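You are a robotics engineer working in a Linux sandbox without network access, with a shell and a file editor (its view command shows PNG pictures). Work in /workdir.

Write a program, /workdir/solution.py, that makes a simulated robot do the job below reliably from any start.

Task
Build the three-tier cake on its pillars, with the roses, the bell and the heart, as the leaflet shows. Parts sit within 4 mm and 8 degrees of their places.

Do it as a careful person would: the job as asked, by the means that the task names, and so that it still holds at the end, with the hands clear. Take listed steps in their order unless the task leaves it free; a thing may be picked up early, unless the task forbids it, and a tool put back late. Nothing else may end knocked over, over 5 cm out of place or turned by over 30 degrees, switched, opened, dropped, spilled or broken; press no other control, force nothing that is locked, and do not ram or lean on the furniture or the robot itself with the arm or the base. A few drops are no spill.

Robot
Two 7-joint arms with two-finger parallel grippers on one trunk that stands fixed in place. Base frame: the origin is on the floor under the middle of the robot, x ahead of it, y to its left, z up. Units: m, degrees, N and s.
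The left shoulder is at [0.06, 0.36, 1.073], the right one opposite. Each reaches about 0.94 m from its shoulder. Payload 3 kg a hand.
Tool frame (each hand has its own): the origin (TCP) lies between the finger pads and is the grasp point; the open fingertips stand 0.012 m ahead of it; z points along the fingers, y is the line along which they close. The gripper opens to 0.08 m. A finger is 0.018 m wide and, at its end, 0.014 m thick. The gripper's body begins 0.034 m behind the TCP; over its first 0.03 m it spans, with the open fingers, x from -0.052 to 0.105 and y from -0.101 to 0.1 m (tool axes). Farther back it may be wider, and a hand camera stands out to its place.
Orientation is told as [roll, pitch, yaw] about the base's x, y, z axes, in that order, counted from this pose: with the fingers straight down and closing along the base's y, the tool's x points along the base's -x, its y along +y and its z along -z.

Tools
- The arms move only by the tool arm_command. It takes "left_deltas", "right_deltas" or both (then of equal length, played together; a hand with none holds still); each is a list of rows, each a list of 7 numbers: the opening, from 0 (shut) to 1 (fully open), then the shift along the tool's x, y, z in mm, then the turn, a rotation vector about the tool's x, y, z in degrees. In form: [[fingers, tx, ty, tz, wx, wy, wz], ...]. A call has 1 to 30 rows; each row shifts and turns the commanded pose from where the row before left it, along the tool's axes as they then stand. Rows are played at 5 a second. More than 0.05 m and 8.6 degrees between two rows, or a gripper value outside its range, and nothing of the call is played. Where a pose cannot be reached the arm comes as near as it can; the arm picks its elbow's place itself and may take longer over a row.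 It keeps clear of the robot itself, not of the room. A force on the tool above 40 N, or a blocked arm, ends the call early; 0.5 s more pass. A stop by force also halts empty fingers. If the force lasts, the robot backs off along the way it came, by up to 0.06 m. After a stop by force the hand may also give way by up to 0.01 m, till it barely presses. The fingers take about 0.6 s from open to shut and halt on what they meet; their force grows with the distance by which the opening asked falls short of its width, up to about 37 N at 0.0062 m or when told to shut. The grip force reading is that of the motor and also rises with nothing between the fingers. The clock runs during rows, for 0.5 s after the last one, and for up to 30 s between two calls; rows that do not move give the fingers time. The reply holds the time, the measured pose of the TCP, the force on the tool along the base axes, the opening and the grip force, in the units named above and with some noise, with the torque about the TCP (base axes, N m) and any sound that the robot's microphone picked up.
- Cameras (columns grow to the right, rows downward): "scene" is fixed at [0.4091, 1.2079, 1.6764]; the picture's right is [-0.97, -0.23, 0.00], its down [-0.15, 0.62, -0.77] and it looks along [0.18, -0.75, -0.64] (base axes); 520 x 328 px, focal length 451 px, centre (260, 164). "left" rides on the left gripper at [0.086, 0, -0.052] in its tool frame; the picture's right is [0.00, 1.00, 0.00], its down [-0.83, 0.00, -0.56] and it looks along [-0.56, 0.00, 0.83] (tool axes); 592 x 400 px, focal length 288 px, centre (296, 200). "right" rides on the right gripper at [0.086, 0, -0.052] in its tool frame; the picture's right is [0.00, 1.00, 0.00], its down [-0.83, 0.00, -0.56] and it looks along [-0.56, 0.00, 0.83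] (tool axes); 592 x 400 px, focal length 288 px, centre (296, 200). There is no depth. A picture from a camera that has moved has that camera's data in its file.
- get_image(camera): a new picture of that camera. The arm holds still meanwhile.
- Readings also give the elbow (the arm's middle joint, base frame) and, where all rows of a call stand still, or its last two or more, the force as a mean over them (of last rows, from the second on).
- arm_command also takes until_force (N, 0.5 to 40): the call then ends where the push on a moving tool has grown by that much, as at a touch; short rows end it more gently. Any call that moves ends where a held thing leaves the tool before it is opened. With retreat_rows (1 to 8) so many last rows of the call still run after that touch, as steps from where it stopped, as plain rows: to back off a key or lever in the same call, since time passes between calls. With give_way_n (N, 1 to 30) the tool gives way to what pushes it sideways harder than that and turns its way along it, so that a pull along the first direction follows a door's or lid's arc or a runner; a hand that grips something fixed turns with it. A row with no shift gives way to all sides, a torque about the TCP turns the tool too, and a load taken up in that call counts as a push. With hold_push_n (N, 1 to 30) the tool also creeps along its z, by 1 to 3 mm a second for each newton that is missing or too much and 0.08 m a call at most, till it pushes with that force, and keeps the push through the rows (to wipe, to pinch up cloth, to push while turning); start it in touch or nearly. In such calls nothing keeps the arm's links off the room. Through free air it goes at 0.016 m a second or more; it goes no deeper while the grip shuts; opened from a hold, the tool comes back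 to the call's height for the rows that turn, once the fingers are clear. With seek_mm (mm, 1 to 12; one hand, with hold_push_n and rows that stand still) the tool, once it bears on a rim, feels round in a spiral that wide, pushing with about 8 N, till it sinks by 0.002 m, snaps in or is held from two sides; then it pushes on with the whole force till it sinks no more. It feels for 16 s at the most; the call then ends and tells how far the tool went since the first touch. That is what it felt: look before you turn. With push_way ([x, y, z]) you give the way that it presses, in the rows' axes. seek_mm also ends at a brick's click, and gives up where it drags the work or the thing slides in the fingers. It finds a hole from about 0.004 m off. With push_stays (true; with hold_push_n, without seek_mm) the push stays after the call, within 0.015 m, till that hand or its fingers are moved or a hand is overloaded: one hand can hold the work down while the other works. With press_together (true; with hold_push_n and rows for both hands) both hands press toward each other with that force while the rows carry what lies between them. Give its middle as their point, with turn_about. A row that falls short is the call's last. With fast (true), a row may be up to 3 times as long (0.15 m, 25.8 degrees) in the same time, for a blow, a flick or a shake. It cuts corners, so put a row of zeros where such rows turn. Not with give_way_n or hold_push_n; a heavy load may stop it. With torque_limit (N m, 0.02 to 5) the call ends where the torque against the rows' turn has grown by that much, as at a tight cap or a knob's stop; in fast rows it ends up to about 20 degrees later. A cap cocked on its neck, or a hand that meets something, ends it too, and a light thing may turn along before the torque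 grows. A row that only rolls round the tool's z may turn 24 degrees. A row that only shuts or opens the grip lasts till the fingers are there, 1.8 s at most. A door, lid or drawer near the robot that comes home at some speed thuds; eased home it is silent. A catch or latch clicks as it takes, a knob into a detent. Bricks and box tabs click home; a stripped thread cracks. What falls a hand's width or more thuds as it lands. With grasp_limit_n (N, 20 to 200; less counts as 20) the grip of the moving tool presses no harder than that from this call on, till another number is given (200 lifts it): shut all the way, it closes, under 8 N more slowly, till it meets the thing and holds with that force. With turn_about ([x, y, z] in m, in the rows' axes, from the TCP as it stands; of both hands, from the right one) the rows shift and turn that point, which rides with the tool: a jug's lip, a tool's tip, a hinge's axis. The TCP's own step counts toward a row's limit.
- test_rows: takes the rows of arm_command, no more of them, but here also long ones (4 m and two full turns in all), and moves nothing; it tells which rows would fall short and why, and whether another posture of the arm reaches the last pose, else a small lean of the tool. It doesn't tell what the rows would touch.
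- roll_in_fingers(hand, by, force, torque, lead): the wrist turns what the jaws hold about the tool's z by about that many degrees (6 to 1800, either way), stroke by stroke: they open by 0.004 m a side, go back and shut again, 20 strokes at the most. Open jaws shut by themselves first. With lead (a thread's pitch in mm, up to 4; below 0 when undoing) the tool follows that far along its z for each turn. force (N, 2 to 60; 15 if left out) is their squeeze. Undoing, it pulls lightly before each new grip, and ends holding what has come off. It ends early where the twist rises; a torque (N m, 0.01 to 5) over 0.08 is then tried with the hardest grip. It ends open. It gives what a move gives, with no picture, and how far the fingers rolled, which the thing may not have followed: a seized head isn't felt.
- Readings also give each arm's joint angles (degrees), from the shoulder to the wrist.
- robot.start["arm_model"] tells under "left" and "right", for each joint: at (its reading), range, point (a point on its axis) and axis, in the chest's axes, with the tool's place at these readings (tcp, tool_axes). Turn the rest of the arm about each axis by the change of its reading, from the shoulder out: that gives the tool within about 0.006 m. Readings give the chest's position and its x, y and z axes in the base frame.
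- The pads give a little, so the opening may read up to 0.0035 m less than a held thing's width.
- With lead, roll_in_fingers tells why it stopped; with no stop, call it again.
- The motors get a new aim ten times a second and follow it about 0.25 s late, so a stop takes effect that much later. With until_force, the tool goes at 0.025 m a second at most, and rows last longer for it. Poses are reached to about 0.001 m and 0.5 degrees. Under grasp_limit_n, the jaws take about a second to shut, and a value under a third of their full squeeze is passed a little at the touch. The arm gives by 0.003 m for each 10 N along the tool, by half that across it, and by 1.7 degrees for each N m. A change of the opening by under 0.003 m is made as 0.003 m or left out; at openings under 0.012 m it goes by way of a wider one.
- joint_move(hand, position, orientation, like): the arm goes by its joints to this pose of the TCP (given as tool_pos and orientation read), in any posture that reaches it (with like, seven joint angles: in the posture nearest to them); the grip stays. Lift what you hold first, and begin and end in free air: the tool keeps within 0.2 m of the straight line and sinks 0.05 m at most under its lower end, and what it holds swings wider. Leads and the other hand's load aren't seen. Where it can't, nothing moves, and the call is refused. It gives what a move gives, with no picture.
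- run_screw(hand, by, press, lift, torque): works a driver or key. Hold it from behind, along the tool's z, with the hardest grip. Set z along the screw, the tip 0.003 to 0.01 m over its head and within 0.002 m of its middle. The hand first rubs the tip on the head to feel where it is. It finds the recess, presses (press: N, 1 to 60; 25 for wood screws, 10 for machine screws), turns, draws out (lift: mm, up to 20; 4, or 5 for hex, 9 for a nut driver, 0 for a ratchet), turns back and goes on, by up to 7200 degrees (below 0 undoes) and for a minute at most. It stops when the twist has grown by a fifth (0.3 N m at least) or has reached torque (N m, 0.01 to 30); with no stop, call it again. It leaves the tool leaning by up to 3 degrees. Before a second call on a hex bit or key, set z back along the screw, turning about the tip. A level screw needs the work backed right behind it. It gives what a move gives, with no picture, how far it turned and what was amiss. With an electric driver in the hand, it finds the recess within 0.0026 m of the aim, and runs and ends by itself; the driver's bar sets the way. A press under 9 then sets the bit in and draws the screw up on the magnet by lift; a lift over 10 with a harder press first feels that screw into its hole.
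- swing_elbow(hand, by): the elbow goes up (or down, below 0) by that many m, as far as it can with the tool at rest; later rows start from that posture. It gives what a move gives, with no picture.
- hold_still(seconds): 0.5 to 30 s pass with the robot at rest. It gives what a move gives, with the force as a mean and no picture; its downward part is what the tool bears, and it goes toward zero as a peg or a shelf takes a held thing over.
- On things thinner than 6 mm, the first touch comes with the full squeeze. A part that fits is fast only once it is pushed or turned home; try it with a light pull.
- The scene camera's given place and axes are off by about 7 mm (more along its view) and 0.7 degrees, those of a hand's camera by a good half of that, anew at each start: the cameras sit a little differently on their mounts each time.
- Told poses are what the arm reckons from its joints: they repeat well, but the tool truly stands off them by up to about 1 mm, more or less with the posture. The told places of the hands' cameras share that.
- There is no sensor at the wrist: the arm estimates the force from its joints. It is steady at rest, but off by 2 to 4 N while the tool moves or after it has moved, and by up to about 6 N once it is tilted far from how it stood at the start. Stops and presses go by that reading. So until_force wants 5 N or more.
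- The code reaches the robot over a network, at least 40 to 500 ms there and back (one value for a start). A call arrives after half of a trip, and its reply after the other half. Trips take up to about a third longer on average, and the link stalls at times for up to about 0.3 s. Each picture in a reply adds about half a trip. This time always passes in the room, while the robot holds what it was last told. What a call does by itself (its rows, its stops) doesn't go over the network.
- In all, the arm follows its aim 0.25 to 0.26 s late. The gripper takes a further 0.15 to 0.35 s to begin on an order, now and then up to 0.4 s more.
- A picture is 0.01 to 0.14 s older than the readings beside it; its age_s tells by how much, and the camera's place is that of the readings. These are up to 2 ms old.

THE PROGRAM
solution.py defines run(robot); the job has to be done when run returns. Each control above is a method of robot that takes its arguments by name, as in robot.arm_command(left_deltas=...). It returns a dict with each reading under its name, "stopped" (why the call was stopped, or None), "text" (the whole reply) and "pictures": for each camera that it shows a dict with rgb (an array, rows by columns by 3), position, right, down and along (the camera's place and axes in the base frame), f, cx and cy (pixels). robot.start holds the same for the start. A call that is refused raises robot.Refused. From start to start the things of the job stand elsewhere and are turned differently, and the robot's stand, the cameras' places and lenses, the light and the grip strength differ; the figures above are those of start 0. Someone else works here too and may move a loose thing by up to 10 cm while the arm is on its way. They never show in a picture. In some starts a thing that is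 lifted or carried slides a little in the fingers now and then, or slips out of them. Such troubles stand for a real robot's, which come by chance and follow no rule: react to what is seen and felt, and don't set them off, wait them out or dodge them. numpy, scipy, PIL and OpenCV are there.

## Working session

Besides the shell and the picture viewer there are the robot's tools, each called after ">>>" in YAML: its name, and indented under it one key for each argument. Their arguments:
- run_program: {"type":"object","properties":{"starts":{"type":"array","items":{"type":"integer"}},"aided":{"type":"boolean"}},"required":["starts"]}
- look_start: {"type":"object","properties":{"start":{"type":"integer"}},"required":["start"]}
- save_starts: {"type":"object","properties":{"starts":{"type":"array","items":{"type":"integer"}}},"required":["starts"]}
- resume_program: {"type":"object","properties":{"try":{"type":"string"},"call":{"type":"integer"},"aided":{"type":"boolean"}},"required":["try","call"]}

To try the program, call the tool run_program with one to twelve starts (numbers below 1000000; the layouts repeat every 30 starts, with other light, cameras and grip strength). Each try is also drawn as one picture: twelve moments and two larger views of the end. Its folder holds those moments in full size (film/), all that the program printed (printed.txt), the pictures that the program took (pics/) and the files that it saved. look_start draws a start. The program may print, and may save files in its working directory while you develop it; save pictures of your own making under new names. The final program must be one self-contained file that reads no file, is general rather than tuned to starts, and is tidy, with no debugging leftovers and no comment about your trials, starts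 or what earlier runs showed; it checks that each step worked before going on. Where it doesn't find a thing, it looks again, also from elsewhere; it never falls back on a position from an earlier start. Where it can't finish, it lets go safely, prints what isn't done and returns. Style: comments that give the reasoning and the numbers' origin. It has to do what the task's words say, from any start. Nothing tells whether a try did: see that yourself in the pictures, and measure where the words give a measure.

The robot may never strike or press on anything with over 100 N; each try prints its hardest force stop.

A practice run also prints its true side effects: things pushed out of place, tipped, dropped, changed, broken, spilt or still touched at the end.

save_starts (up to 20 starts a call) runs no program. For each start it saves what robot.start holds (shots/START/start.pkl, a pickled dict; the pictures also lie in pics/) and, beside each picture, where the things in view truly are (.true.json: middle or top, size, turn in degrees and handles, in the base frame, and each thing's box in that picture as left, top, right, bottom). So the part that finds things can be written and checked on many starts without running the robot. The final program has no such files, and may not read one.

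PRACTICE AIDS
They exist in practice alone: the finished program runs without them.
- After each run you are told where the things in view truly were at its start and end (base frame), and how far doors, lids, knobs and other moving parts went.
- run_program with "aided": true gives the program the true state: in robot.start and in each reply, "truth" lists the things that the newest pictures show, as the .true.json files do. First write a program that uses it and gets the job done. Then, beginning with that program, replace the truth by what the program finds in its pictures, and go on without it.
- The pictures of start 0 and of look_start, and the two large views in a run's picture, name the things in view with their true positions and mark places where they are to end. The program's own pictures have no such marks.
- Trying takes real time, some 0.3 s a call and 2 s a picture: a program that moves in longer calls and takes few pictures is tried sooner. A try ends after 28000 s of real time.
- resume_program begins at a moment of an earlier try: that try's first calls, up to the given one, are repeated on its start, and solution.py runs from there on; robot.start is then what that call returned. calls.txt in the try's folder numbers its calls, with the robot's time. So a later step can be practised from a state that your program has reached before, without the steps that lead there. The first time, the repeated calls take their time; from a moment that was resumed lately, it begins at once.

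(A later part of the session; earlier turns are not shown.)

```bash
cd /workdir && cat src/d_job.py
```

```text
# ---------------------------------------------------------------- the job

class Job:
    def __init__(self, robot):
        self.robot = robot
        self.left, self.right = Hand(robot, 'left'), Hand(robot, 'right')
        self.mount = np.zeros(7)
        self.table = 0.74        # a usual height to begin the search with; survey() measures it
        self.edge = None
        self.cake = None         # the top of the highest tier that is in its place
        self.holes = BOTTOM_HOLES
        self.off_axis = np.zeros(3)    # of the middle tier, against the bottom one
        self.foam = self.foam_home = None
        self.twists = {}         # of the roses by which the foam was drawn, against the foam
        self.tray = self.tray_home = None
        self.hole_radius = 0.003    # of the top tier's hole
        self.hanging = 0.012     # how far the fingers, or the part in them, reach below the TCP

    # ---- looking ----

    def look(self):
        return View(self.robot.get_image(camera='left')['pictures']['left'], self.mount)

    def way_over(self, point, axes):
        """Poses that take the left hand there over everything on the table."""
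        left = self.left
        tallest = self.cake.at[2] + LONG_PILLAR.top - LONG_PILLAR.depth if self.cake else 0
        height = max(tallest + 0.02 + self.hanging, point[2]) if flat(point - left.at) > 0.01 else point[2]
        poses = [(at_height(left.at, height), left.axes)] if left.at[2] < height - 0.005 else []
        yaws = yaw_of(left.axes), yaw_of(axes)
        if np.ptp(yaws) > 150:    # the short way round might lead past the wrist's stop
            poses.append((at_height((left.at + point) / 2, height), upright(np.mean(yaws))))
        if point[2] < height:
            poses.append((at_height(point, height), axes))
        return poses + [(point, axes)]

    def park(self):
        """Takes the left hand into free air, and its arm back into its first posture."""
        left, pose = self.left, (LEFT_PARK, upright(0))
        left.play(left.rows(self.way_over(*pose), 0.04))
        if left.at[2] < LEFT_PARK[2] - 0.05:
            raise Trouble('the left hand did not get into free air')
        left.swing(pose, left.first_posture)

    def travel(self, point, axes):
        """The arm picks its own posture and may drift to a joint's stop; then it starts afresh."""
        try:
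            self.left.move(*self.way_over(point, axes))
        except Slipped:
            raise
        except Trouble:
            self.park()
            self.left.move(*self.way_over(point, axes))

    def locate(self, name, near, offset, find):
        """Finds a thing from `offset` in its own frame; failing that, from higher up and aside."""
        detours = [(-0.06, 0, 0.1), (-0.08, 0.15, 0.14), (-0.08, -0.15, 0.14), (-0.16, 0, 0.14)]
        detour = None
        for _ in range(9):
            point = near(*offset) + (detour or 0.0)
            self.travel(within_reach(at_height(point, min(point[2], 1.15))), upright(wrapped(near.yaw, 180)))
            place = find(self.look(), near)
            if place is None:
                if not detours:
                    break
                detour = detours.pop(0)
            elif detour is None and flat(place.at - near.at) < 0.03:
                return place
            else:
                near, detour = place, None
        raise Trouble(f'the {name} was not found')

    def locate_tier(self, name, near, pattern, doubt=0.0):
        def find(view, near):
            match = match_tier(view, pattern, near, 0.3, 5, doubt=doubt)
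            return match and match.place
        return self.locate(name, near, (0, 0, 0.12), find)

    def check_cake(self):
        """Finds the cake again. Roses tell its place less exactly than the bare holes did before."""
        def find(view, near):
            match = match_tier(view, self.holes, near, 0.3, 4, roses=True)
            return match and match.place
        if self.holes is None:
            cake = self.locate_top(self.cake)
        else:
            cake = self.locate('cake', self.cake, (-0.025, 0, 0.16), find)
        if flat(cake.at - self.cake.at) > 0.002 or abs(cake.yaw - self.cake.yaw) > 2:
            self.cake = cake

    def locate_foam(self):
        def find(view, near):
            match = match_foam(view, near, 0.3)
            return match and match.place
        self.foam = self.locate('foam', self.foam, (-0.06, 0, 0.15), find)

    def locate_tray(self):
        self.tray = self.locate('tray', self.tray, (-0.1, 0, 0.27),
                                lambda view, near: find_tray(view, near, 0.11, 30))

    def survey(self):
        """Finds the bottom tier, and uses its holes to learn how the left camera really sits."""
        self.right.move((RIGHT_PARK, upright(0)))
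        doubt = 0.024    # in height: the table's and, until it is calibrated, the camera's
        guess = Place(at_height(self.left.at + [0.1, 0, 0], self.table + BOTTOM_HEIGHT), 0)
        self.cake = self.locate_tier('bottom tier', guess, BOTTOM_HOLES, doubt)
        for _ in range(3):
            sightings = []
            # Turns about two different axes tell the camera's shift from its tilt.
            for yaw, lean, distance in ((0, -8, 0.1), (70, 0, 0.11), (50, 28, 0.1), (0, 30, 0.15),
                                        (-50, 28, 0.1), (-80, 0, 0.11), (0, 0, 0.17)):
                axes = upright(yaw, lean)
                self.left.move((self.cake.at - distance * axes[:, 2], axes))
                view = self.look()
                match = match_tier(view, BOTTOM_HOLES, self.cake, 0.2, 5, doubt=doubt)
                if match:
                    sightings.append((view, match))
            if len(sightings) >= 5:
                mount, cake, error = calibrate(sightings, self.cake)
                if error < 1.5:
                    break
            self.cake = self.locate_tier('bottom tier', self.cake, BOTTOM_HOLES, doubt)
        else:
            raise Trouble('the camera could not be calibrated')
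        self.mount, self.cake, self.table = mount, cake, cake.at[2] - BOTTOM_HEIGHT

        for ahead in (0.2, 0.3, 0.4):
            spot = at_height(cake.at - [ahead + 0.05, 0, 0], self.table)
            self.travel(spot + [0.03, 0, 0.2], upright(0, -30))
            self.edge = find_table_edge(self.look(), spot)
            if self.edge:
                break
        else:
            raise Trouble("the table's edge was not found")

        # The foam and the tray are looked for on either side of the cake.
        self.foam = Place(at_height(cake.at - [0, 0.3, 0], self.table + FOAM_HEIGHT), 0)
        self.locate_foam()
        self.foam_home = self.foam

    # ---- the foam ----

    def draw_foam_near(self):
        """Draws the foam by a front rose until the left hand reaches all that stands in it."""
        left = self.left
        for _ in range(3):
            start = self.foam
            if reach(start(*LONG_PILLAR.slots[-1])) < LEANING_REACH:
                return
            slot, shift = plan_foam_drag(start, self.cake.at, self.edge)
            held = self.grasp(LARGE_ROSE, slot, 0, lean_for(start(*slot)))
            if held:
                left.slide([(left.at + shift, left.axes)], 0.008)
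                self.foam = Place(start.at + shift, start.yaw)
            self.let_go(LARGE_ROSE)
            self.locate_foam()
            if held:
                self.twists[slot] = self.twists.get(slot, 0) + start.yaw - self.foam.yaw
        raise Trouble('the foam could not be drawn near enough')

    def put_foam_back(self):
        """Pushes the foam home with both open fingers, which hold its turn."""
        left, home = self.left, self.foam_home
        left.opening = FULL_OPENING
        self.park()
        for tries_left in (4, 3, 2, 1, 0):
            self.locate_foam()
            start = self.foam
            if flat(start.at - home.at) < 0.043 and abs(start.yaw - home.yaw) < 20:
                return
            if not tries_left:
                raise Trouble('the foam is not back in its place')
            way = plan_foam_push(start, home)
            # The line of the push should pass between the fingers and through the foam's middle.
            ahead, aside, _ = start.local(way[-1].at)
            behind = (-FOAM_HALF[0] - 0.009, np.clip(-FOAM_HALF[0] * aside / ahead, -0.04, 0.04), -0.001)
            self.travel(start(*behind) - 0.012 * heading(start.yaw) + 0.03 * UP, upright(start.yaw))
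            if left.feel((left.at - 0.03 * UP, left.axes), 0.005):
                left.slide([(place(*behind), upright(place.yaw)) for place in way], 0.005)
                left.shift(-0.01 * heading(way[-1].yaw))
                self.foam = way[-1]

    # ---- the small parts ----

    def grasp(self, part, slot, turn, lean):
        """Shuts the fingers on the part in the foam; says whether they hold it."""
        left = self.left
        point, axes = self.foam(*slot, part.grip - FOAM_DEPTH), upright(self.foam.yaw + turn, lean)
        left.opening = part.width + 0.018
        height = self.foam.at[2] + LONG_PILLAR.top - FOAM_DEPTH + 0.035
        left.move((at_height(left.at, height), axes), (at_height(point, height), axes))
        if foam_has_moved(self.look(), self.foam, self.foam(*slot)):
            return False
        left.move((point + UP * (part.top - part.grip + 0.02), axes))
        if not left.feel((point, axes), 0.005):
            return False
        if not left.is_at((point, axes), 0.0008):
            left.move((point, axes))
        left.pinch(part.width)
        return self.holds(part)

    def holds(self, part):
        return abs(self.left.width - part.width) < 0.004

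    def let_go(self, part):
        """Opens just enough to clear the part, but not its neighbours, and rises off it."""
        self.left.grip(part.width + 0.008)
        self.hanging = 0.012
        self.left.shift(UP * (part.top - part.grip + 0.03), step=0.015)

    def take(self, part, slot, turn, lean):
        """Lifts the part out of the foam. Returns where its tip is in the tool's frame."""
        left = self.left
        for _ in range(8):
            self.locate_foam()
            if self.grasp(part, slot, turn, lean):
                self.hanging = part.grip + 0.015
                left.play(left.rows([(left.at + UP * (FOAM_DEPTH + HOVER), left.axes)], 0.008))
                # However the part leans, its tip has risen straight out of the hole. Measuring that
                # hole as the one in the cake will be measured cancels the camera's errors.
                view = self.look()
                holes = find_holes(view, self.foam(*slot), 0.01)
                tip = at_height(holes[0] if len(holes) else self.foam(*slot), left.at[2] - part.grip)
                off = find_tip(view, tip, part.hole)
                slid = -off[2]
                if self.holds(part) and slid < 0.004:
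                    return left.axes.T @ (tip + off - left.at)
                print(f'The {part.name} has slipped at the lift and is taken again.')
                if self.holds(part):    # by its very top: it goes back for a new grip
                    left.feel((left.at - UP * (HOVER + FOAM_DEPTH - slid - 0.003), left.axes), 0.002, 5)
            self.let_go(part)
        raise Trouble(f'the {part.name} could not be taken')

    def enter(self, part, mouth, axes):
        """Feels the tip into a hole, at whose mouth it is with the hand at `mouth`; says if it is in.

        At 5 mm a second the late stop adds 4 N at most. The second push is for a tip that has only
        glanced off the rim. A stem that leans in the fingers would bind further down, so the last
        part of the way is left to its weight; the fingertips stay 3 mm over the icing.
        """
        left = self.left
        left.settle((mouth + 0.006 * UP, axes))
        deep = (mouth - UP * min(0.018, part.grip - 0.015), axes)
        for _ in range(2):
            if not left.play(left.rows([deep], 0.001), until_force=5):
                break
        return left.at[2] < mouth[2] - 0.012

    def stands_in(self, part, mouth, depth):
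        """A rose that is in its hole shows its head over it; any other part hides the hole."""
        for _ in range(2):
            view = self.look()
            if part in (LARGE_ROSE, SMALL_ROSE):
                if any(flat(rose[:3] - mouth) < 0.006 for rose in find_roses(view, mouth - UP * depth, 0.03)):
                    return True
            elif not len(find_holes(view, mouth, 0.008)):
                return True
            self.left.shift([-0.02, 0, 0.04])
        return False

    def insert(self, part, hole, turn, lean, tip):
        left = self.left
        # The pointed tips find a hole from 1.5 mm off. One camera can't tell a tip that is further
        # ahead from one that is higher, so after a miss the hole is felt for in that direction first.
        nudges = [(0, 0), (0, 0), (1, 0), (-1, 0), (2, 0), (-2, 0), (0, 1), (0, -1), (3, 0), (-3, 0)]
        for nudge in nudges:
            axes = upright(self.cake.yaw + turn, lean)
            self.travel(self.cake(*hole, HOVER) - axes @ tip, axes)
            view = self.look()
            if not self.holds(part):
                raise Slipped(f'the {part.name} has slipped out')
            holes = find_holes(view, self.cake(*hole), 0.014)
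            if not len(holes):
                self.check_cake()
                continue
            off = find_tip(view, left.at + left.axes @ tip, part.hole)
            mouth = holes[0, :3] - axes @ (tip + 0.002 * np.array([*nudge, 0])) - off
            left.move((at_height(mouth, left.at[2]), axes))
            if self.enter(part, mouth, axes):
                self.let_go(part)
                if not self.stands_in(part, holes[0, :3], part.depth):
                    raise Slipped(f'the {part.name} is not in its hole')
                return
            print(f'The {part.name} has missed its hole and is aimed again.')
            left.shift(0.015 * UP, step=0.006)
        raise Trouble(f'the {part.name} did not go into its hole')

    def has_fallen_into(self, part, mouth, depth, axes):
        self.travel(mouth + UP * (part.top - depth + 0.03), axes)
        return self.stands_in(part, mouth, depth)

    def set_part(self, part, slot, hole, turn=0):
        """Takes a part from its slot to its hole. The hand is turned by `turn` against both."""
        lean = lean_for(self.foam(*slot), self.cake(*hole))
        for _ in range(3):
            tip = self.take(part, slot, turn + self.twists.get(slot, 0), lean)
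            over_foam = upright(self.foam.yaw + turn, lean)
            try:
                return self.insert(part, hole, turn, lean, tip)
            except Slipped:
                print(f'The {part.name} has slipped out on the way and is looked for.')
            except Trouble:
                if self.holds(part):    # it goes back into the foam
                    self.travel(self.foam(*slot, HOVER) - over_foam @ tip, over_foam)
< truncated lines 305-324 >
... slot, hole, turn in zip(LONG_PILLAR.slots, self.holes[:4, :2], (0, 0, -30, -30)):
            self.set_part(LONG_PILLAR, slot, hole, turn)

    def set_short_pillars(self):
        # Only along its diagonal is there room for the fingers between the small roses. Turned to
        # the right, the hand's body points at the cake, so then it takes the pillars far from it.
        for index, hole, turn in zip((3, 0, 1, 2), self.holes[:4, :2], (-45, 45, 45, -45)):
            self.set_part(SHORT_PILLAR, SHORT_PILLAR.slots[index], hole, turn)

    # ---- the tray ----

    def move_tray(self, goal, hand_turn, beside_middle=False, slack=0.015):
        """Pinches the tray's front wall and slides it to `goal`, keeping clear of the cake."""
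        def pinch(tray, lift=0.0):
            # While the middle tier is there, the wall is free only near its right end, and the
            # hand leans to lift its camera over the cake. Fingertips are 6 mm down the wall.
            axes = upright(tray.yaw + hand_turn, -25 * beside_middle)
            return tray(0.0013 - TRAY_HALF[0], -0.1045 * beside_middle, 0.0065 + lift), axes

        def on_the_way(share):
            # A tray that is turned lags in the pinch, so it gets more room in the middle of its way.
            # There its front is also raised a little, lest the hand press it onto the table.
            middle = np.sin(np.pi * share)
            room = 0.01 + 0.0005 * abs(goal.yaw - self.tray.yaw) * middle
            return pinch(clear_of_cake(self.tray.towards(goal, share), self.cake.at, room), 0.0015 * middle)

        left = self.left
        for _ in range(4):
            left.opening = 0.026
            self.travel(*pinch(self.tray, 0.025))
            if left.feel(pinch(self.tray), 0.005):
                left.grip(0, grasp_limit_n=200)
                if 0.001 < left.width < 0.006:
                    left.slide([on_the_way(share) for share in np.linspace(0, 1, 17)[1:]], 0.012)
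                    self.tray = goal
                left.grip(0.026)
            left.shift(0.03 * UP)
            self.locate_tray()
            if flat(self.tray.at - goal.at) < slack and abs(self.tray.yaw - goal.yaw) < 330 * slack:
                return
        raise Trouble('the tray could not be moved')

    def bring_tray(self, yaw, hand_turn, beside_middle=False):
        """Brings the tray as near to the right arm as the table's edge and the cake allow."""
        if self.tray is None:
            self.tray = Place(at_height(self.cake.at + [0, 0.32, 0], self.table + TRAY_RIM), 0)
        self.locate_tray()
        self.tray_home = self.tray_home or self.tray
        spot = Place([self.edge + OVERHANG_MARGIN, self.cake.at[1], self.tray.at[2]], yaw)
        self.move_tray(clear_of_cake(spot, self.cake.at), hand_turn, beside_middle)

    def put_tray_back(self):
        """Turns the tray back first, away from the cake, and then pushes it straight home."""
        home = Place(self.tray_home.at + [0, 0.01, 0], self.tray_home.yaw)
        self.park()
        self.locate_tray()
        self.move_tray(Place([self.tray.at[0], *home.at[1:]], home.yaw), 90, slack=0.03)
        self.move_tray(home, 90, slack=0.025)

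    # ---- the upper tiers ----

    def sight_top_hole(self, feet):
        """The camera's place and the top tier's one hole, as it appears at the expected height."""
        view = self.look()
        holes = find_holes(view, feet(z=TOP.height), 0.025)
        if len(holes) != 1:
            raise Trouble(f'the {TOP.name} is not where it should be')
        return view.at, holes[0]

    def sight_tier(self, tier, feet):
        """The middle of the top of a tier whose feet are expected at `feet`, and the place of its feet.

        The top tier's hole gives its distance by its size, but neither its turn nor its tilt.
        """
        if tier is TOP:
            camera, hole = self.sight_top_hole(feet)
            top = camera + (hole[:3] - camera) * self.hole_radius / hole[4]
            return top, Place(hole[:3] - tier.height * UP, feet.yaw)
        view = self.look()
        match = match_tier(view, MIDDLE_HOLES, feet.raised(tier.height), 0.08, 2)
        if not match:
            raise Trouble(f'the {tier.name} is not where it should be')
        top, axis = tier_in_space(view, match)
        return top.at, Place(top.at - tier.height * axis, top.yaw)

    def locate_on_tray(self, tier):
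        near = Place(at_height(self.tray(*tier.on_tray), self.table + RISER + tier.height), self.tray.yaw)
        if tier is MIDDLE:
            top = self.locate_tier(tier.name, near, MIDDLE_HOLES)
        else:
            top = self.locate_top(near)
        return Place(top(z=-tier.height), top.yaw)

    def locate_top(self, near):
        def find(view, near):
            holes = find_holes(view, near.at, 0.04)
            return Place(holes[0, :3], near.yaw) if len(holes) == 1 else None
        return self.locate(TOP.name, near, (0.02, 0, 0.07), find)

    def take_up(self, cradle, feet):
        """Slides the fingers under the tier and lifts it off its riser. Returns where it stood."""
        tier, inside = cradle.tier, np.array(cradle.tier.inside)
        cradle.go(0.03, at=feet(z=-0.002))
        cradle.go(0.02, back=0.025)
        for tries_left in (2, 1, 0):
            _, seen = self.sight_tier(tier, feet)
            feet = Place(at_height(seen.at, feet.at[2]), seen.yaw)
            cradle.go(0.006, at=feet(z=-0.002), yaw=feet.yaw, back=0)
            cradle.go(0.002, inside=inside)
            _, before = self.sight_tier(tier, feet)
            cradle.go(0.003, at=feet(z=0.009))
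            _, after = self.sight_tier(tier, cradle.feet())
            lean = after.at - before.at
            if flat(lean) < 0.0014 or tier is MIDDLE or not tries_left:
                break
            # The top tier has little rim to spare. It leans toward a finger that is not in far enough.
            cradle.go(0.003, at=feet(z=-0.002))
            cradle.go(0.003, inside=(-0.001, -0.001))
            inside[np.argmin([lean @ heading(feet.yaw + turn) for turn in cradle.turns])] += 0.0012
        # Clear of the riser, the fingers go in fully.
        cradle.go(0.006, at=feet(z=0.02), pitch=cradle.low_pitch())
        cradle.go(0.002, inside=(Cradle.SNUG, Cradle.SNUG))
        cradle.go(0.012, at=feet(z=0.07), pitch=(tier.carrying, tier.carrying))
        if self.sight_tier(tier, cradle.feet())[0][2] < feet.at[2] + tier.height + 0.035:
            raise Trouble(f'the {tier.name} was not lifted')
        if tier is TOP:    # its height is known now, which tells how large its hole looks in this light
            self.hole_radius = self.sight_top_hole(cradle.feet())[1][4]
        return feet

    def set_down(self, cradle, seat):
        """Lowers the tier's sockets onto the pegs and draws the fingers out from under it."""
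        tier, hover = cradle.tier, PEG + 0.003
        # The right fingers are over roses and stay above them. The left ones, between roses, go on
        # down, so the tier drops onto the pegs on their side first.
        over_roses = cradle.depth() - tier.room + 0.0003
        for x, y, yaw in ((0, 0, 0), (0, 0, 2.5), (0, 0, -2.5), (0.002, 0, 0), (-0.002, 0, 0),
                          (0, 0.002, 0), (0, -0.002, 0), (0, 0, 5), (0, 0, -5)):
            cradle.go(0.004, at=at_height(cradle.hold.at, seat.at[2] + hover), rise=(0, 0))
            for _ in range(3):
                _, seen = self.sight_tier(tier, cradle.feet())
                off, turn = at_height(seat(x, y) - seen.at, 0), seat.yaw + yaw - seen.yaw
                if flat(off) < 0.0006 and abs(turn) < 0.7:
                    break
                cradle.go(0.002, at=cradle.hold.at + off, yaw=cradle.hold.yaw + turn)
            cradle.go(0.0015, rise=(over_roses - hover, over_roses - hover))
            cradle.go(0.0015, rise=(-0.0005 - hover, over_roses - hover))
            cradle.go(0.002, inside=(-0.003, -0.01))
            top, _ = self.sight_tier(tier, seat)
            if top[2] < seat.at[2] + tier.height + PEG / 2 and flat(top - seat.at) < 0.005:
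                return
            cradle.go(0.002, rise=(-0.002 - hover, over_roses - 0.001 - hover))
            cradle.go(0.002, inside=(Cradle.SNUG, Cradle.SNUG))
        raise Trouble(f'the {tier.name} did not go onto its pillars')

    def centre(self, cradle, seat):
        """On their way out the right fingers drag the tier to the end of its 2 mm of play. Their
        ends push its plate back to the middle, while the left camera watches from above."""
        tier, way = cradle.tier, heading(cradle.hold.yaw + cradle.turns[1])
        ahead, _, up = spin('y', tier.carrying) @ ([0.012, 0, 0] - Cradle.CORNER[::-1])
        cradle.go(0.006, back=0.025)
        cradle.go(0.02, at=seat.at, rise=(0.09, PLATE - up), inside=(-0.02, -ahead - 0.007), back=0)
        depth = -0.001
        for _ in range(4):
            _, feet = self.sight_tier(tier, seat)
            short = (seat.at - feet.at) @ way
            if short < 0.0007:
                break
            if cradle.hold.inside[1] > -ahead - 0.006:
                depth = min(depth + short, 0.002)
            cradle.go(0.0015, inside=(-0.02, depth - ahead))
        cradle.go(0.006, inside=(-0.02, -ahead - 0.015))

    def abandon(self, cradle, feet):
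        """Stands a tier that still lies on the fingers back on its riser, and draws them out."""
        tier = cradle.tier
        if min(cradle.hold.inside) > 0:
            if cradle.hold.at[2] > feet.at[2] + 0.02:
                cradle.go(0.004, at=cradle.hold.at + 0.03 * UP, rise=(0, 0))
                cradle.go(0.012, at=at_height(feet.at, cradle.hold.at[2]), yaw=feet.yaw)
                cradle.go(0.012, at=feet(z=0.02), pitch=cradle.low_pitch())
                cradle.go(0.002, inside=tier.inside)
            cradle.go(0.003, at=feet(z=-0.002), pitch=tier.pitch)
        cradle.go(0.006, back=0.04)

    def withdraw(self):
        """Takes both hands away from a tier, the right one first, back along its fingers."""
        left, right = self.left, self.right
        right.shift(-0.13 * right.axes[:, 2])
        right.play(right.rows([(right.at + 0.06 * UP, right.axes)], 0.04))    # as far as the left arm lets it
        right.swing((RIGHT_READY, upright(0)), right.first_posture)
        right.move((RIGHT_PARK, upright(0)))
        over = at_height(left.at, max(left.at[2] + 0.04, self.cake.at[2] + 0.05))
        left.move((over, left.axes), (over - [0.05, 0, 0], upright(60)))
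        self.park()

    def reach_for(self, tier, turns, postures):
        """Brings both hands over the tier on the tray. Returns them and the place of its feet."""
        feet = self.locate_on_tray(tier)
        cradle = Cradle((self.left, self.right), tier, turns,
                        Hold(feet(z=0.08), feet.yaw, tier.pitch, (-0.001, -0.001), (0, 0), 0.08))
        self.left.opening = self.right.opening = FULL_OPENING
        self.travel(at_height(cradle.aims[0][0], 1.0), upright(feet.yaw + turns[0] + 180))
        self.left.swing(cradle.aims[0], postures[0])
        self.right.move((RIGHT_READY, upright(0)))
        self.right.swing(cradle.aims[1], postures[1])
        return cradle, feet

    def is_still_there(self, tier, feet):
        try:
            return flat(self.sight_tier(tier, feet)[1].at - feet.at) < 0.015
        except Trouble:
            return False

    def set_tier(self, tier, tray_yaw, hand_turn, turns, postures):
        for _ in range(3):
            self.bring_tray(tray_yaw, hand_turn, beside_middle=tier is MIDDLE)
            self.check_cake()
            cradle, feet = self.reach_for(tier, turns, postures)
            if self.is_still_there(tier, feet):
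                break
            self.withdraw()
        else:
            raise Trouble(f'the {tier.name} does not stay where it is')
        seat = self.cake.raised(tier.storey)
        try:
            feet = self.take_up(cradle, feet)
            high = seat(z=PEG + 0.03)
            cradle.go(0.012, at=at_height(cradle.hold.at, high[2]))
            cradle.go(0.012, at=high, yaw=seat.yaw)
            self.set_down(cradle, seat)
        except Trouble:
            self.abandon(cradle, feet)
            self.withdraw()
            raise
        self.cake = seat.raised(tier.height)
        # The two storeys' play should not add up, so the top tier makes up for half the middle one's.
        self.centre(cradle, Place(seat.at - self.off_axis / 2, seat.yaw))
        self.withdraw()

    def set_middle_tier(self):
        self.set_tier(MIDDLE, 35, 90, (-98, 42), ([-41, 30, 9, 134, 72, 48, 22], [29, 80, 40, 66, -60, 9, -180]))
        seat, self.holes = self.cake, MIDDLE_HOLES
        self.cake = self.locate_tier(MIDDLE.name, seat, self.holes)
        if flat(self.cake.at - seat.at) < 0.004:    # any more, and the whole cake has been moved
            self.off_axis = at_height(self.cake.at - seat.at, 0)

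    def set_top_tier(self):
        turn = min(65, 66 - self.cake.yaw)
        self.set_tier(TOP, 15 - turn, -90, (turn - 150, turn),
                      ([-12, 49, -5, 94, 40, 80, 25], [55, 76, -2, 51, -72, 18, -91]))
        self.holes = None
        self.cake = self.locate_top(self.cake)

    # ---- the whole ----

    def give_up(self):
        """Lowers what the left hand still holds until it touches, lets it go and clears the table."""
        left = self.left
        if left.opening == 0:
            if left.width > 0.001:
                left.feel((at_height(left.at, self.table + 0.016), left.axes), 0.002, 5)
            left.grip(left.width + 0.012)
        self.hanging = 0.012
        self.park()

    def steps(self):
        return [
            ('finding the bottom tier', self.survey),
            ('drawing the foam nearer', self.draw_foam_near),
            ('the bell', lambda: self.set_part(BELL, BELL.slots[0], (0, 0))),
            ('the large roses', lambda: self.set_roses(LARGE_ROSE)),
            ('the long pillars', self.set_long_pillars),
            ('the middle tier', self.set_middle_tier),
            ('the small roses', lambda: self.set_roses(SMALL_ROSE)),
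            ('the short pillars', self.set_short_pillars),
            ('the top tier', self.set_top_tier),
            ('the heart', lambda: self.set_part(HEART, HEART.slots[0], (0, 0), -90)),
            ('putting the tray back', self.put_tray_back),
            ('putting the foam back', self.put_foam_back),
            ('taking the hand away', self.park),
        ]


def run(robot):
    job = Job(robot)
    steps = job.steps()
    try:
        while steps:
            steps[0][1]()
            steps.pop(0)
        print('The cake is built.')
    except (Trouble, robot.Refused) as trouble:
        print(f'Stopped: {trouble}. Not done: ' + ', '.join(name for name, _ in steps))
        with suppress(Trouble, robot.Refused):
            job.give_up()
```

```bash
cd /workdir && sed -n 300,328p src/d_job.py; cat src/b_see.py
```

```text
            except Slipped:
                print(f'The {part.name} has slipped out on the way and is looked for.')
            except Trouble:
                if self.holds(part):    # it goes back into the foam
                    self.travel(self.foam(*slot, HOVER) - over_foam @ tip, over_foam)
                    self.enter(part, self.foam(*slot, 0.004) - over_foam @ tip, over_foam)
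                    self.let_go(part)
                raise
            self.left.grip(FULL_OPENING)
            self.hanging = 0.012
            if self.has_fallen_into(part, self.cake(*hole), part.depth, upright(self.cake.yaw + turn, lean)):
                return
            if not self.has_fallen_into(part, self.foam(*slot), FOAM_DEPTH, over_foam):
                break
        raise Trouble(f'the {part.name} has fallen')

    def set_roses(self, part):
        for slot, hole in zip(part.slots, self.holes[4:8, :2]):
            self.set_part(part, slot, hole)

    def set_long_pillars(self):
        # Far holes first, so the camera never hangs over a pillar; and the pillar nearest to the
        # cake first, as the hand's body reaches over the cake while taking it. For the farthest
        # pillars the hand turns, so that it leans straight away from the shoulder.
        for slot, hole, turn in zip(LONG_PILLAR.slots, self.holes[:4, :2], (0, 0, -30, -30)):
            self.set_part(LONG_PILLAR, slot, hole, turn)

    def set_short_pillars(self):
        # Only along its diagonal is there room for the fingers between the small roses. Turned to
# ---------------------------------------------------------------- seeing

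class View:
    """A picture with its camera, corrected by `mount`: shift, rotation vector and focal factor."""

    def __init__(self, picture, mount):
        self.picture, self.rgb = picture, picture['rgb']
        u, _, vt = np.linalg.svd(np.array([picture[k] for k in ('right', 'down', 'along')]).T)
        self.at = np.array(picture['position']) + u @ vt @ mount[:3]
        self.axes = u @ vt @ Rotation.from_rotvec(mount[3:6]).as_matrix()
        self.focal = picture['f'] * (1 + mount[6])
        self.middle = np.array([picture['cx'], picture['cy']]) - 0.5    # pixel centres are whole

    def pixels(self, points):
        seen = (points - self.at) @ self.axes
        return seen[..., :2] / np.maximum(seen[..., 2:], 1e-4) * self.focal + self.middle

    def shows(self, points, margin=3):
        pixels = self.pixels(points)
        return ((pixels > margin) & (pixels < np.array(self.rgb.shape[1::-1]) - margin)).all(-1)

    def to_level(self, points, z):
        """Slides points along their lines of sight to the height z."""
        sight = points - self.at
        return self.at + sight * (z - self.at[2]) / sight[..., 2:]

    def sample(self, image, points):
        pixels = self.pixels(points)
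        return map_coordinates(image, [pixels[..., 1], pixels[..., 0]], order=1, mode='nearest')

    def plan(self, image, place, half, cell):
        """The image as if seen from straight above, on the level square about `place`.

        Rows run along the place's x. Also gives each cell's point; unseen cells are black.
        """
        steps = np.arange(-round(half / cell), round(half / cell) + 1) * cell
        grid = place.at + steps[:, None, None] * heading(place.yaw) \
            + steps[None, :, None] * heading(place.yaw + 90)
        pixels = np.clip(self.pixels(grid), -10, 1e4).astype(np.float32)
        return cv2.remap(image, pixels[..., 0], pixels[..., 1], cv2.INTER_LINEAR), grid

    def brightness(self):
        return self.rgb.astype(np.float32).mean(2)

    def colour(self, mark):
        """Where the picture is pink, yellow or (for None) blue, in any of the light's casts."""
        soft = cv2.GaussianBlur(self.rgb.astype(np.float32), (0, 0), 0.7)
        hue, saturation, value = cv2.split(cv2.cvtColor(soft, cv2.COLOR_RGB2HSV))
        middle, spread, least = {PINK: (345, 25, 0.25), YELLOW: (45, 22, 0.45), None: (208, 22, 0.2)}[mark]
        return ((abs(wrapped(hue - middle)) < spread) & (saturation > least) & (value > 14)).astype(np.float32)


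def blobs(mask, grid, smallest, largest):
    """The centres and radii of the roundish patches in a plan's mask."""
    cell = flat(grid[1, 0] - grid[0, 0])
    count, labels, stats, _ = cv2.connectedComponentsWithStats(mask.astype(np.uint8))
    for label in range(1, count):
        left, top, width, height, area = stats[label]
        radius = cell * np.sqrt(area / np.pi)
        if smallest < radius < largest and area > 0.45 * max(width, height) ** 2:
            box = np.s_[top:top + height, left:left + width]
            yield grid[box][labels[box] == label].mean(0), radius


def trace_rim(view, brightness, centre, radius):
    """Fits a circle to a dark patch's rim. None unless that is round, as an unhidden hole's is."""
    angles = np.radians(np.arange(0, 360, 12))
    spokes = np.c_[np.cos(angles), np.sin(angles), 0 * angles]
    pixel = np.linalg.norm(centre - view.at) / view.focal
    terms = np.c_[spokes[:, :2], np.ones(len(spokes))]
    for _ in range(3):
        band = 0.0007 + 2 * pixel
        radii = np.linspace(max(radius - band, 0.3 * radius), radius + band, 40)
        rise = np.diff(view.sample(brightness, centre + spokes[:, None] * radii[:, None]), axis=1)
        weight = np.maximum(rise, 0) ** 2 + 1e-9
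        rim = weight @ (radii[1:] + radii[:-1]) / 2 / weight.sum(1)
        fit = np.linalg.lstsq(terms, rim, rcond=None)[0]
        centre, radius = centre + [fit[0], fit[1], 0], fit[2]
    if np.std(terms @ fit - rim) < 0.0001 + 0.25 * pixel and view.shows(centre + spokes * radius).all():
        return centre, radius
    return None


def find_holes(view, around, half):
    """Rows of (x, y, z, mark, radius) for the holes in a level surface through `around`."""
    brightness = view.brightness()
    plan, grid = view.plan(brightness, Place(around, 0), half, 0.0006)
    # Closing over 17 mm fills the holes but keeps the soft, wide shadows of the hand.
    ground = cv2.morphologyEx(cv2.GaussianBlur(plan, (0, 0), 1), cv2.MORPH_CLOSE, np.ones((29, 29)))
    holes = []
    for centre, radius in blobs((plan < 0.7 * ground) & (ground > 45), grid, 0.0015, 0.008):
        rim = trace_rim(view, brightness, centre, radius)
        if rim and 0.002 < rim[1] < 0.007:
            holes.append((*rim[0], SMALL if rim[1] < 0.0042 else LARGE, rim[1]))
    return np.array(holes).reshape(-1, 5)


def find_roses(view, around, half):
    """Rows like those of find_holes for the heads of roses whose tips are at the height of `around`."""
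    roses = []
    for mark, part in ((PINK, LARGE_ROSE), (YELLOW, SMALL_ROSE)):
        plan, grid = view.plan(view.colour(mark), Place(around + UP * ROSE_MIDDLE[mark], 0), half, 0.0008)
        solid = cv2.morphologyEx((plan > 0.5).astype(np.uint8), cv2.MORPH_CLOSE, np.ones((5, 5)))
        for centre, radius in blobs(solid, grid, 0.42 * part.width, 0.68 * part.width):
            if view.shows(Place(centre, 0).points(radius * np.r_[np.eye(2), -np.eye(2)]), 0).all():
                roses.append((*centre, mark, radius))
    return np.array(roses).reshape(-1, 5)


Match = namedtuple('Match', 'place seen known error')


def matches(marks, pattern, z, slack):
    """Every way to lay the pattern on two or more of the marks, those with the most marks first."""
    seen, known = marks[:, 0] + 1j * marks[:, 1], pattern[:, 0] + 1j * pattern[:, 1]
    alike = marks[:, 3, None] == pattern[:, 2]
    spans = known[None] - known[:, None]
    found = {}
    for i, j in combinations(range(len(seen)), 2):
        span = seen[j] - seen[i]
        fitting = np.outer(alike[i], alike[j]) & (abs(abs(spans) - abs(span)) < slack) & (spans != 0)
        for a, b in np.argwhere(fitting):
            laid = (known - (known[a] + known[b]) / 2) * np.exp(1j * np.angle(span / spans[a, b]))
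            pairs = np.argwhere(alike & (abs(laid + (seen[i] + seen[j]) / 2 - seen[:, None]) < slack))
            found[pairs.tobytes()] = pairs.T
    result = []
    for which, whose in found.values():
        p, q = seen[which], known[whose]
        turn = np.exp(1j * np.angle(np.vdot(q - q.mean(), p - p.mean())))
        centre = p.mean() - turn * q.mean()
        place = Place([centre.real, centre.imag, z], np.angle(turn, deg=True))
        result.append(Match(place, marks[which, :3], pattern[whose], np.std(centre + turn * q - p)))
    return sorted(result, key=lambda match: (-len(match.seen), match.error))


def match_tier(view, pattern, near, half, least, roses=False, doubt=0.0):
    """The tier's marks in a view; its height may be off by `doubt`. The marks repeat every
    90 degrees: takes the turn nearest to that of `near`."""
    marks = find_holes(view, near.at, half)
    if roses:
        marks = np.vstack([marks, find_roses(view, near.at - UP * LARGE_ROSE.depth, half)])
    found = []
    for rise in np.arange(-doubt, doubt + 0.001, 0.006):
        raised = np.c_[view.to_level(marks[:, :3], marks[:, 2:3] + rise), marks[:, 3:]]
        for match in matches(raised, pattern, near.at[2] + rise, 0.004):
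            match.place.yaw = near.yaw + wrapped(match.place.yaw - near.yaw)
            if len(match.seen) >= least and abs(match.place.yaw - near.yaw) <= 45:
                found.append(match)
    # Two marks fit in more than one way; then the nearest place is the right one.
    return min(found, key=lambda match: (-len(match.seen), match.error + 0.01 * flat(match.place.at - near.at)),
               default=None)


def tier_in_space(view, match):
    """The place of a tier's top and its upward axis, from the perspective of its holes alone."""
    pixels = view.pixels(match.seen)

    def misfit(guess):
        axes = Rotation.from_euler('zxy', guess[3:], degrees=True).as_matrix()
        points = guess[:3] / 1000 + match.known[:, :2] @ axes[:, :2].T
        return np.r_[(view.pixels(points) - pixels).ravel(), 0.03 * guess[4:]]    # near level

    fit = least_squares(misfit, np.r_[match.place.at * 1000, match.place.yaw, 0, 0]).x
    return Place(fit[:3] / 1000, fit[3]), Rotation.from_euler('zxy', fit[3:], degrees=True).apply(UP)


def calibrate(sightings, bottom):
    """The camera's mount and the bottom tier's place that explain the holes in all views best."""
    def misfit(guess):
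        place = Place(guess[7:10], np.degrees(guess[10]))
        errors = [(View(view.picture, guess[:7]).pixels(place.points(match.known))
                   - view.pixels(match.seen)).ravel() for view, match in sightings]
        # A hand's camera is told to sit within about 4 mm and 0.4 degrees; 0.4 px is the noise.
        return np.concatenate(errors + [0.4 * guess[:7] / ([0.004] * 3 + [0.007] * 3 + [0.005])])

    fit = least_squares(misfit, np.r_[np.zeros(7), bottom.at, np.radians(bottom.yaw)], x_scale=0.01)
    return fit.x[:7], Place(fit.x[7:10], np.degrees(fit.x[10])), np.sqrt(np.mean(fit.fun ** 2))


def match_foam(view, near, half):
    """The foam's place from its roses and empty holes, or None."""
    marks = np.vstack([find_holes(view, near.at, half), find_roses(view, near.at - UP * FOAM_DEPTH, half)])
    blue = view.colour(None)
    # The marks lie on an even grid, so a match may be off by a row or a column. The right one has
    # blue just inside the foam's outline and none well outside it.
    square = np.array([(x, y) for x in np.linspace(-1, 1, 9) for y in np.linspace(-1, 1, 9)])
    square = square[abs(square).max(1) == 1]
    best, found = 0, None
    for match in matches(marks, FOAM_MARKS, near.at[2], 0.0035)[:40]:
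        inside, outside = (match.place.points(square * (FOAM_HALF + rim)) for rim in (-0.012, 0.03))
        agree = view.sample(blue, inside)[view.shows(inside)].sum() \
            - view.sample(blue, outside)[view.shows(outside)].sum()
        if len(match.seen) >= 5 and agree >= 8 and len(match.seen) + agree > best:
            best, found = len(match.seen) + agree, match
    return found


def foam_has_moved(view, foam, around):
    """Whether the marks about a point are plainly not where they were."""
    marks = np.vstack([find_holes(view, around, 0.12), find_roses(view, around - UP * FOAM_DEPTH, 0.12)])
    gaps = np.linalg.norm(marks[:, None, :2] - foam.points(SLOTS)[:, :2], axis=2)
    return len(marks) > 1 and np.median(gaps.min(1)) > 0.005


def find_tip(view, near, hole):
    """How far a stem's tip is beside and above `near`, by its outline; zero if that isn't plain."""
    cell, side = 0.0003, np.cross(UP, near - view.at) / flat(near - view.at)
    grid = near + cell * (np.arange(-100, 65)[:, None, None] * UP + np.arange(-40, 41)[:, None] * side)
    face = np.log(np.dstack([view.sample(colour + 10.0, grid) for colour in np.moveaxis(view.rgb, 2, 0)]))
    # White on cream differs more in hue than in brightness.
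    face = cv2.GaussianBlur(3 * face - 2 * face.mean(2, keepdims=True), (0, 0), 1.3)
    slope = np.stack(np.gradient(face, axis=(0, 1)), -1)
    outline = np.array(TIP_OUTLINE[hole]) / cell
    rows, columns = np.mgrid[15:120, 24:57]    # from 25 mm below to 6 mm above, and 5 mm aside
    score = 1.0
    for way in (1, -1):
        for start, end in zip(outline * [1, way], outline[1:] * [1, way]):
            along = (end - start) / np.linalg.norm(end - start)
            edge = np.linalg.norm(slope @ [along[1], -along[0]], axis=2) - np.linalg.norm(slope @ along, axis=2)
            edge = np.sqrt(np.clip(edge, 0, 0.1))
            steps = np.linspace(start, end, 12).round().astype(int)
            score = score * np.mean([edge[rows + i, columns + j] for i, j in steps], 0) ** 0.5
    score[rows > 108] *= 0.6    # a part slides down far more readily than up
    best = np.argmax(score)
    # A thin stem is plain even when faint; a white pillar is easily mistaken for its own shadow.
    return (grid[rows.flat[best], columns.flat[best]] - near) * (score.max() > (0.028 if hole == SMALL else 0.06))


def find_table_edge(view, near):
    """The x of the table's front edge, where the grey top gives way to the dark floor, or None."""
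    plan, grid = view.plan(view.brightness(), Place(near, 0), 0.12, 0.001)
    strip = plan[:, 80:160]
    level = np.log(np.median(strip, axis=1) + 1)
    seen = (strip > 0).all(1)
    drops = [(np.median(level[i + 4:i + 24]) - np.median(level[i - 24:i - 4]), i)
             for i in range(24, len(level) - 24) if seen[i - 24:i + 24].all()]
    if not drops or max(drops)[0] < 0.35:
        return None
    rows = np.array([i for drop, i in drops if drop > 0.8 * max(drops)[0]])
    return grid[rows[np.argmax(level[rows + 1] - level[rows - 1])], 0, 0]


def find_tray(view, near, reach, turn):
    """The tray's place within `reach` and `turn` of `near`, by the bright line of its rim, or None."""
    brightness = np.log(view.brightness() + 10)

    def best(around, yaw, reach, cell):
        plan, grid = view.plan(brightness, Place(around, yaw), TRAY_HALF[0] + reach + 0.01, cell)
        middle, spread = len(plan) // 2, round(reach / cell)
        sides = np.round((TRAY_HALF - 0.0013) / cell).astype(int)    # the wall is 2.6 mm thick
        score = []
        for axis in (0, 1):
            image = plan if axis == 0 else plan.T
            # A line that is brighter than what lies 4 mm to both sides of it.
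            beside = np.maximum(*(np.roll(image, way * round(0.004 / cell), 0) for way in (1, -1)))
            line = cv2.blur(np.clip(image - beside, 0, 0.3), (2 * sides[1 - axis] - round(0.02 / cell) | 1, 1))
            for way in (1, -1):
                side = np.roll(line, way * sides[axis], 0)[(slice(middle - spread, middle + spread + 1),) * 2]
                score.append(side if axis == 0 else side.T)
        total = np.sqrt(np.maximum(score, 0)).mean(0) ** 2    # four faint sides beat one bright one
        i, j = np.unravel_index(np.argmax(total), total.shape)
        return total[i, j], yaw, grid[middle - spread + i, middle - spread + j]

    def search(around, yaws, reach, cell):
        return max((best(around, yaw, reach, cell) for yaw in yaws), key=lambda found: found[0])

    _, yaw, centre = search(near.at, near.yaw + np.arange(-turn, turn + 0.1, 1.0), reach, 0.002)
    score, yaw, centre = search(centre, yaw + np.arange(-1.2, 1.3, 0.2), 0.004, 0.001)
    return Place(centre, yaw) if score > 0.04 else None
```

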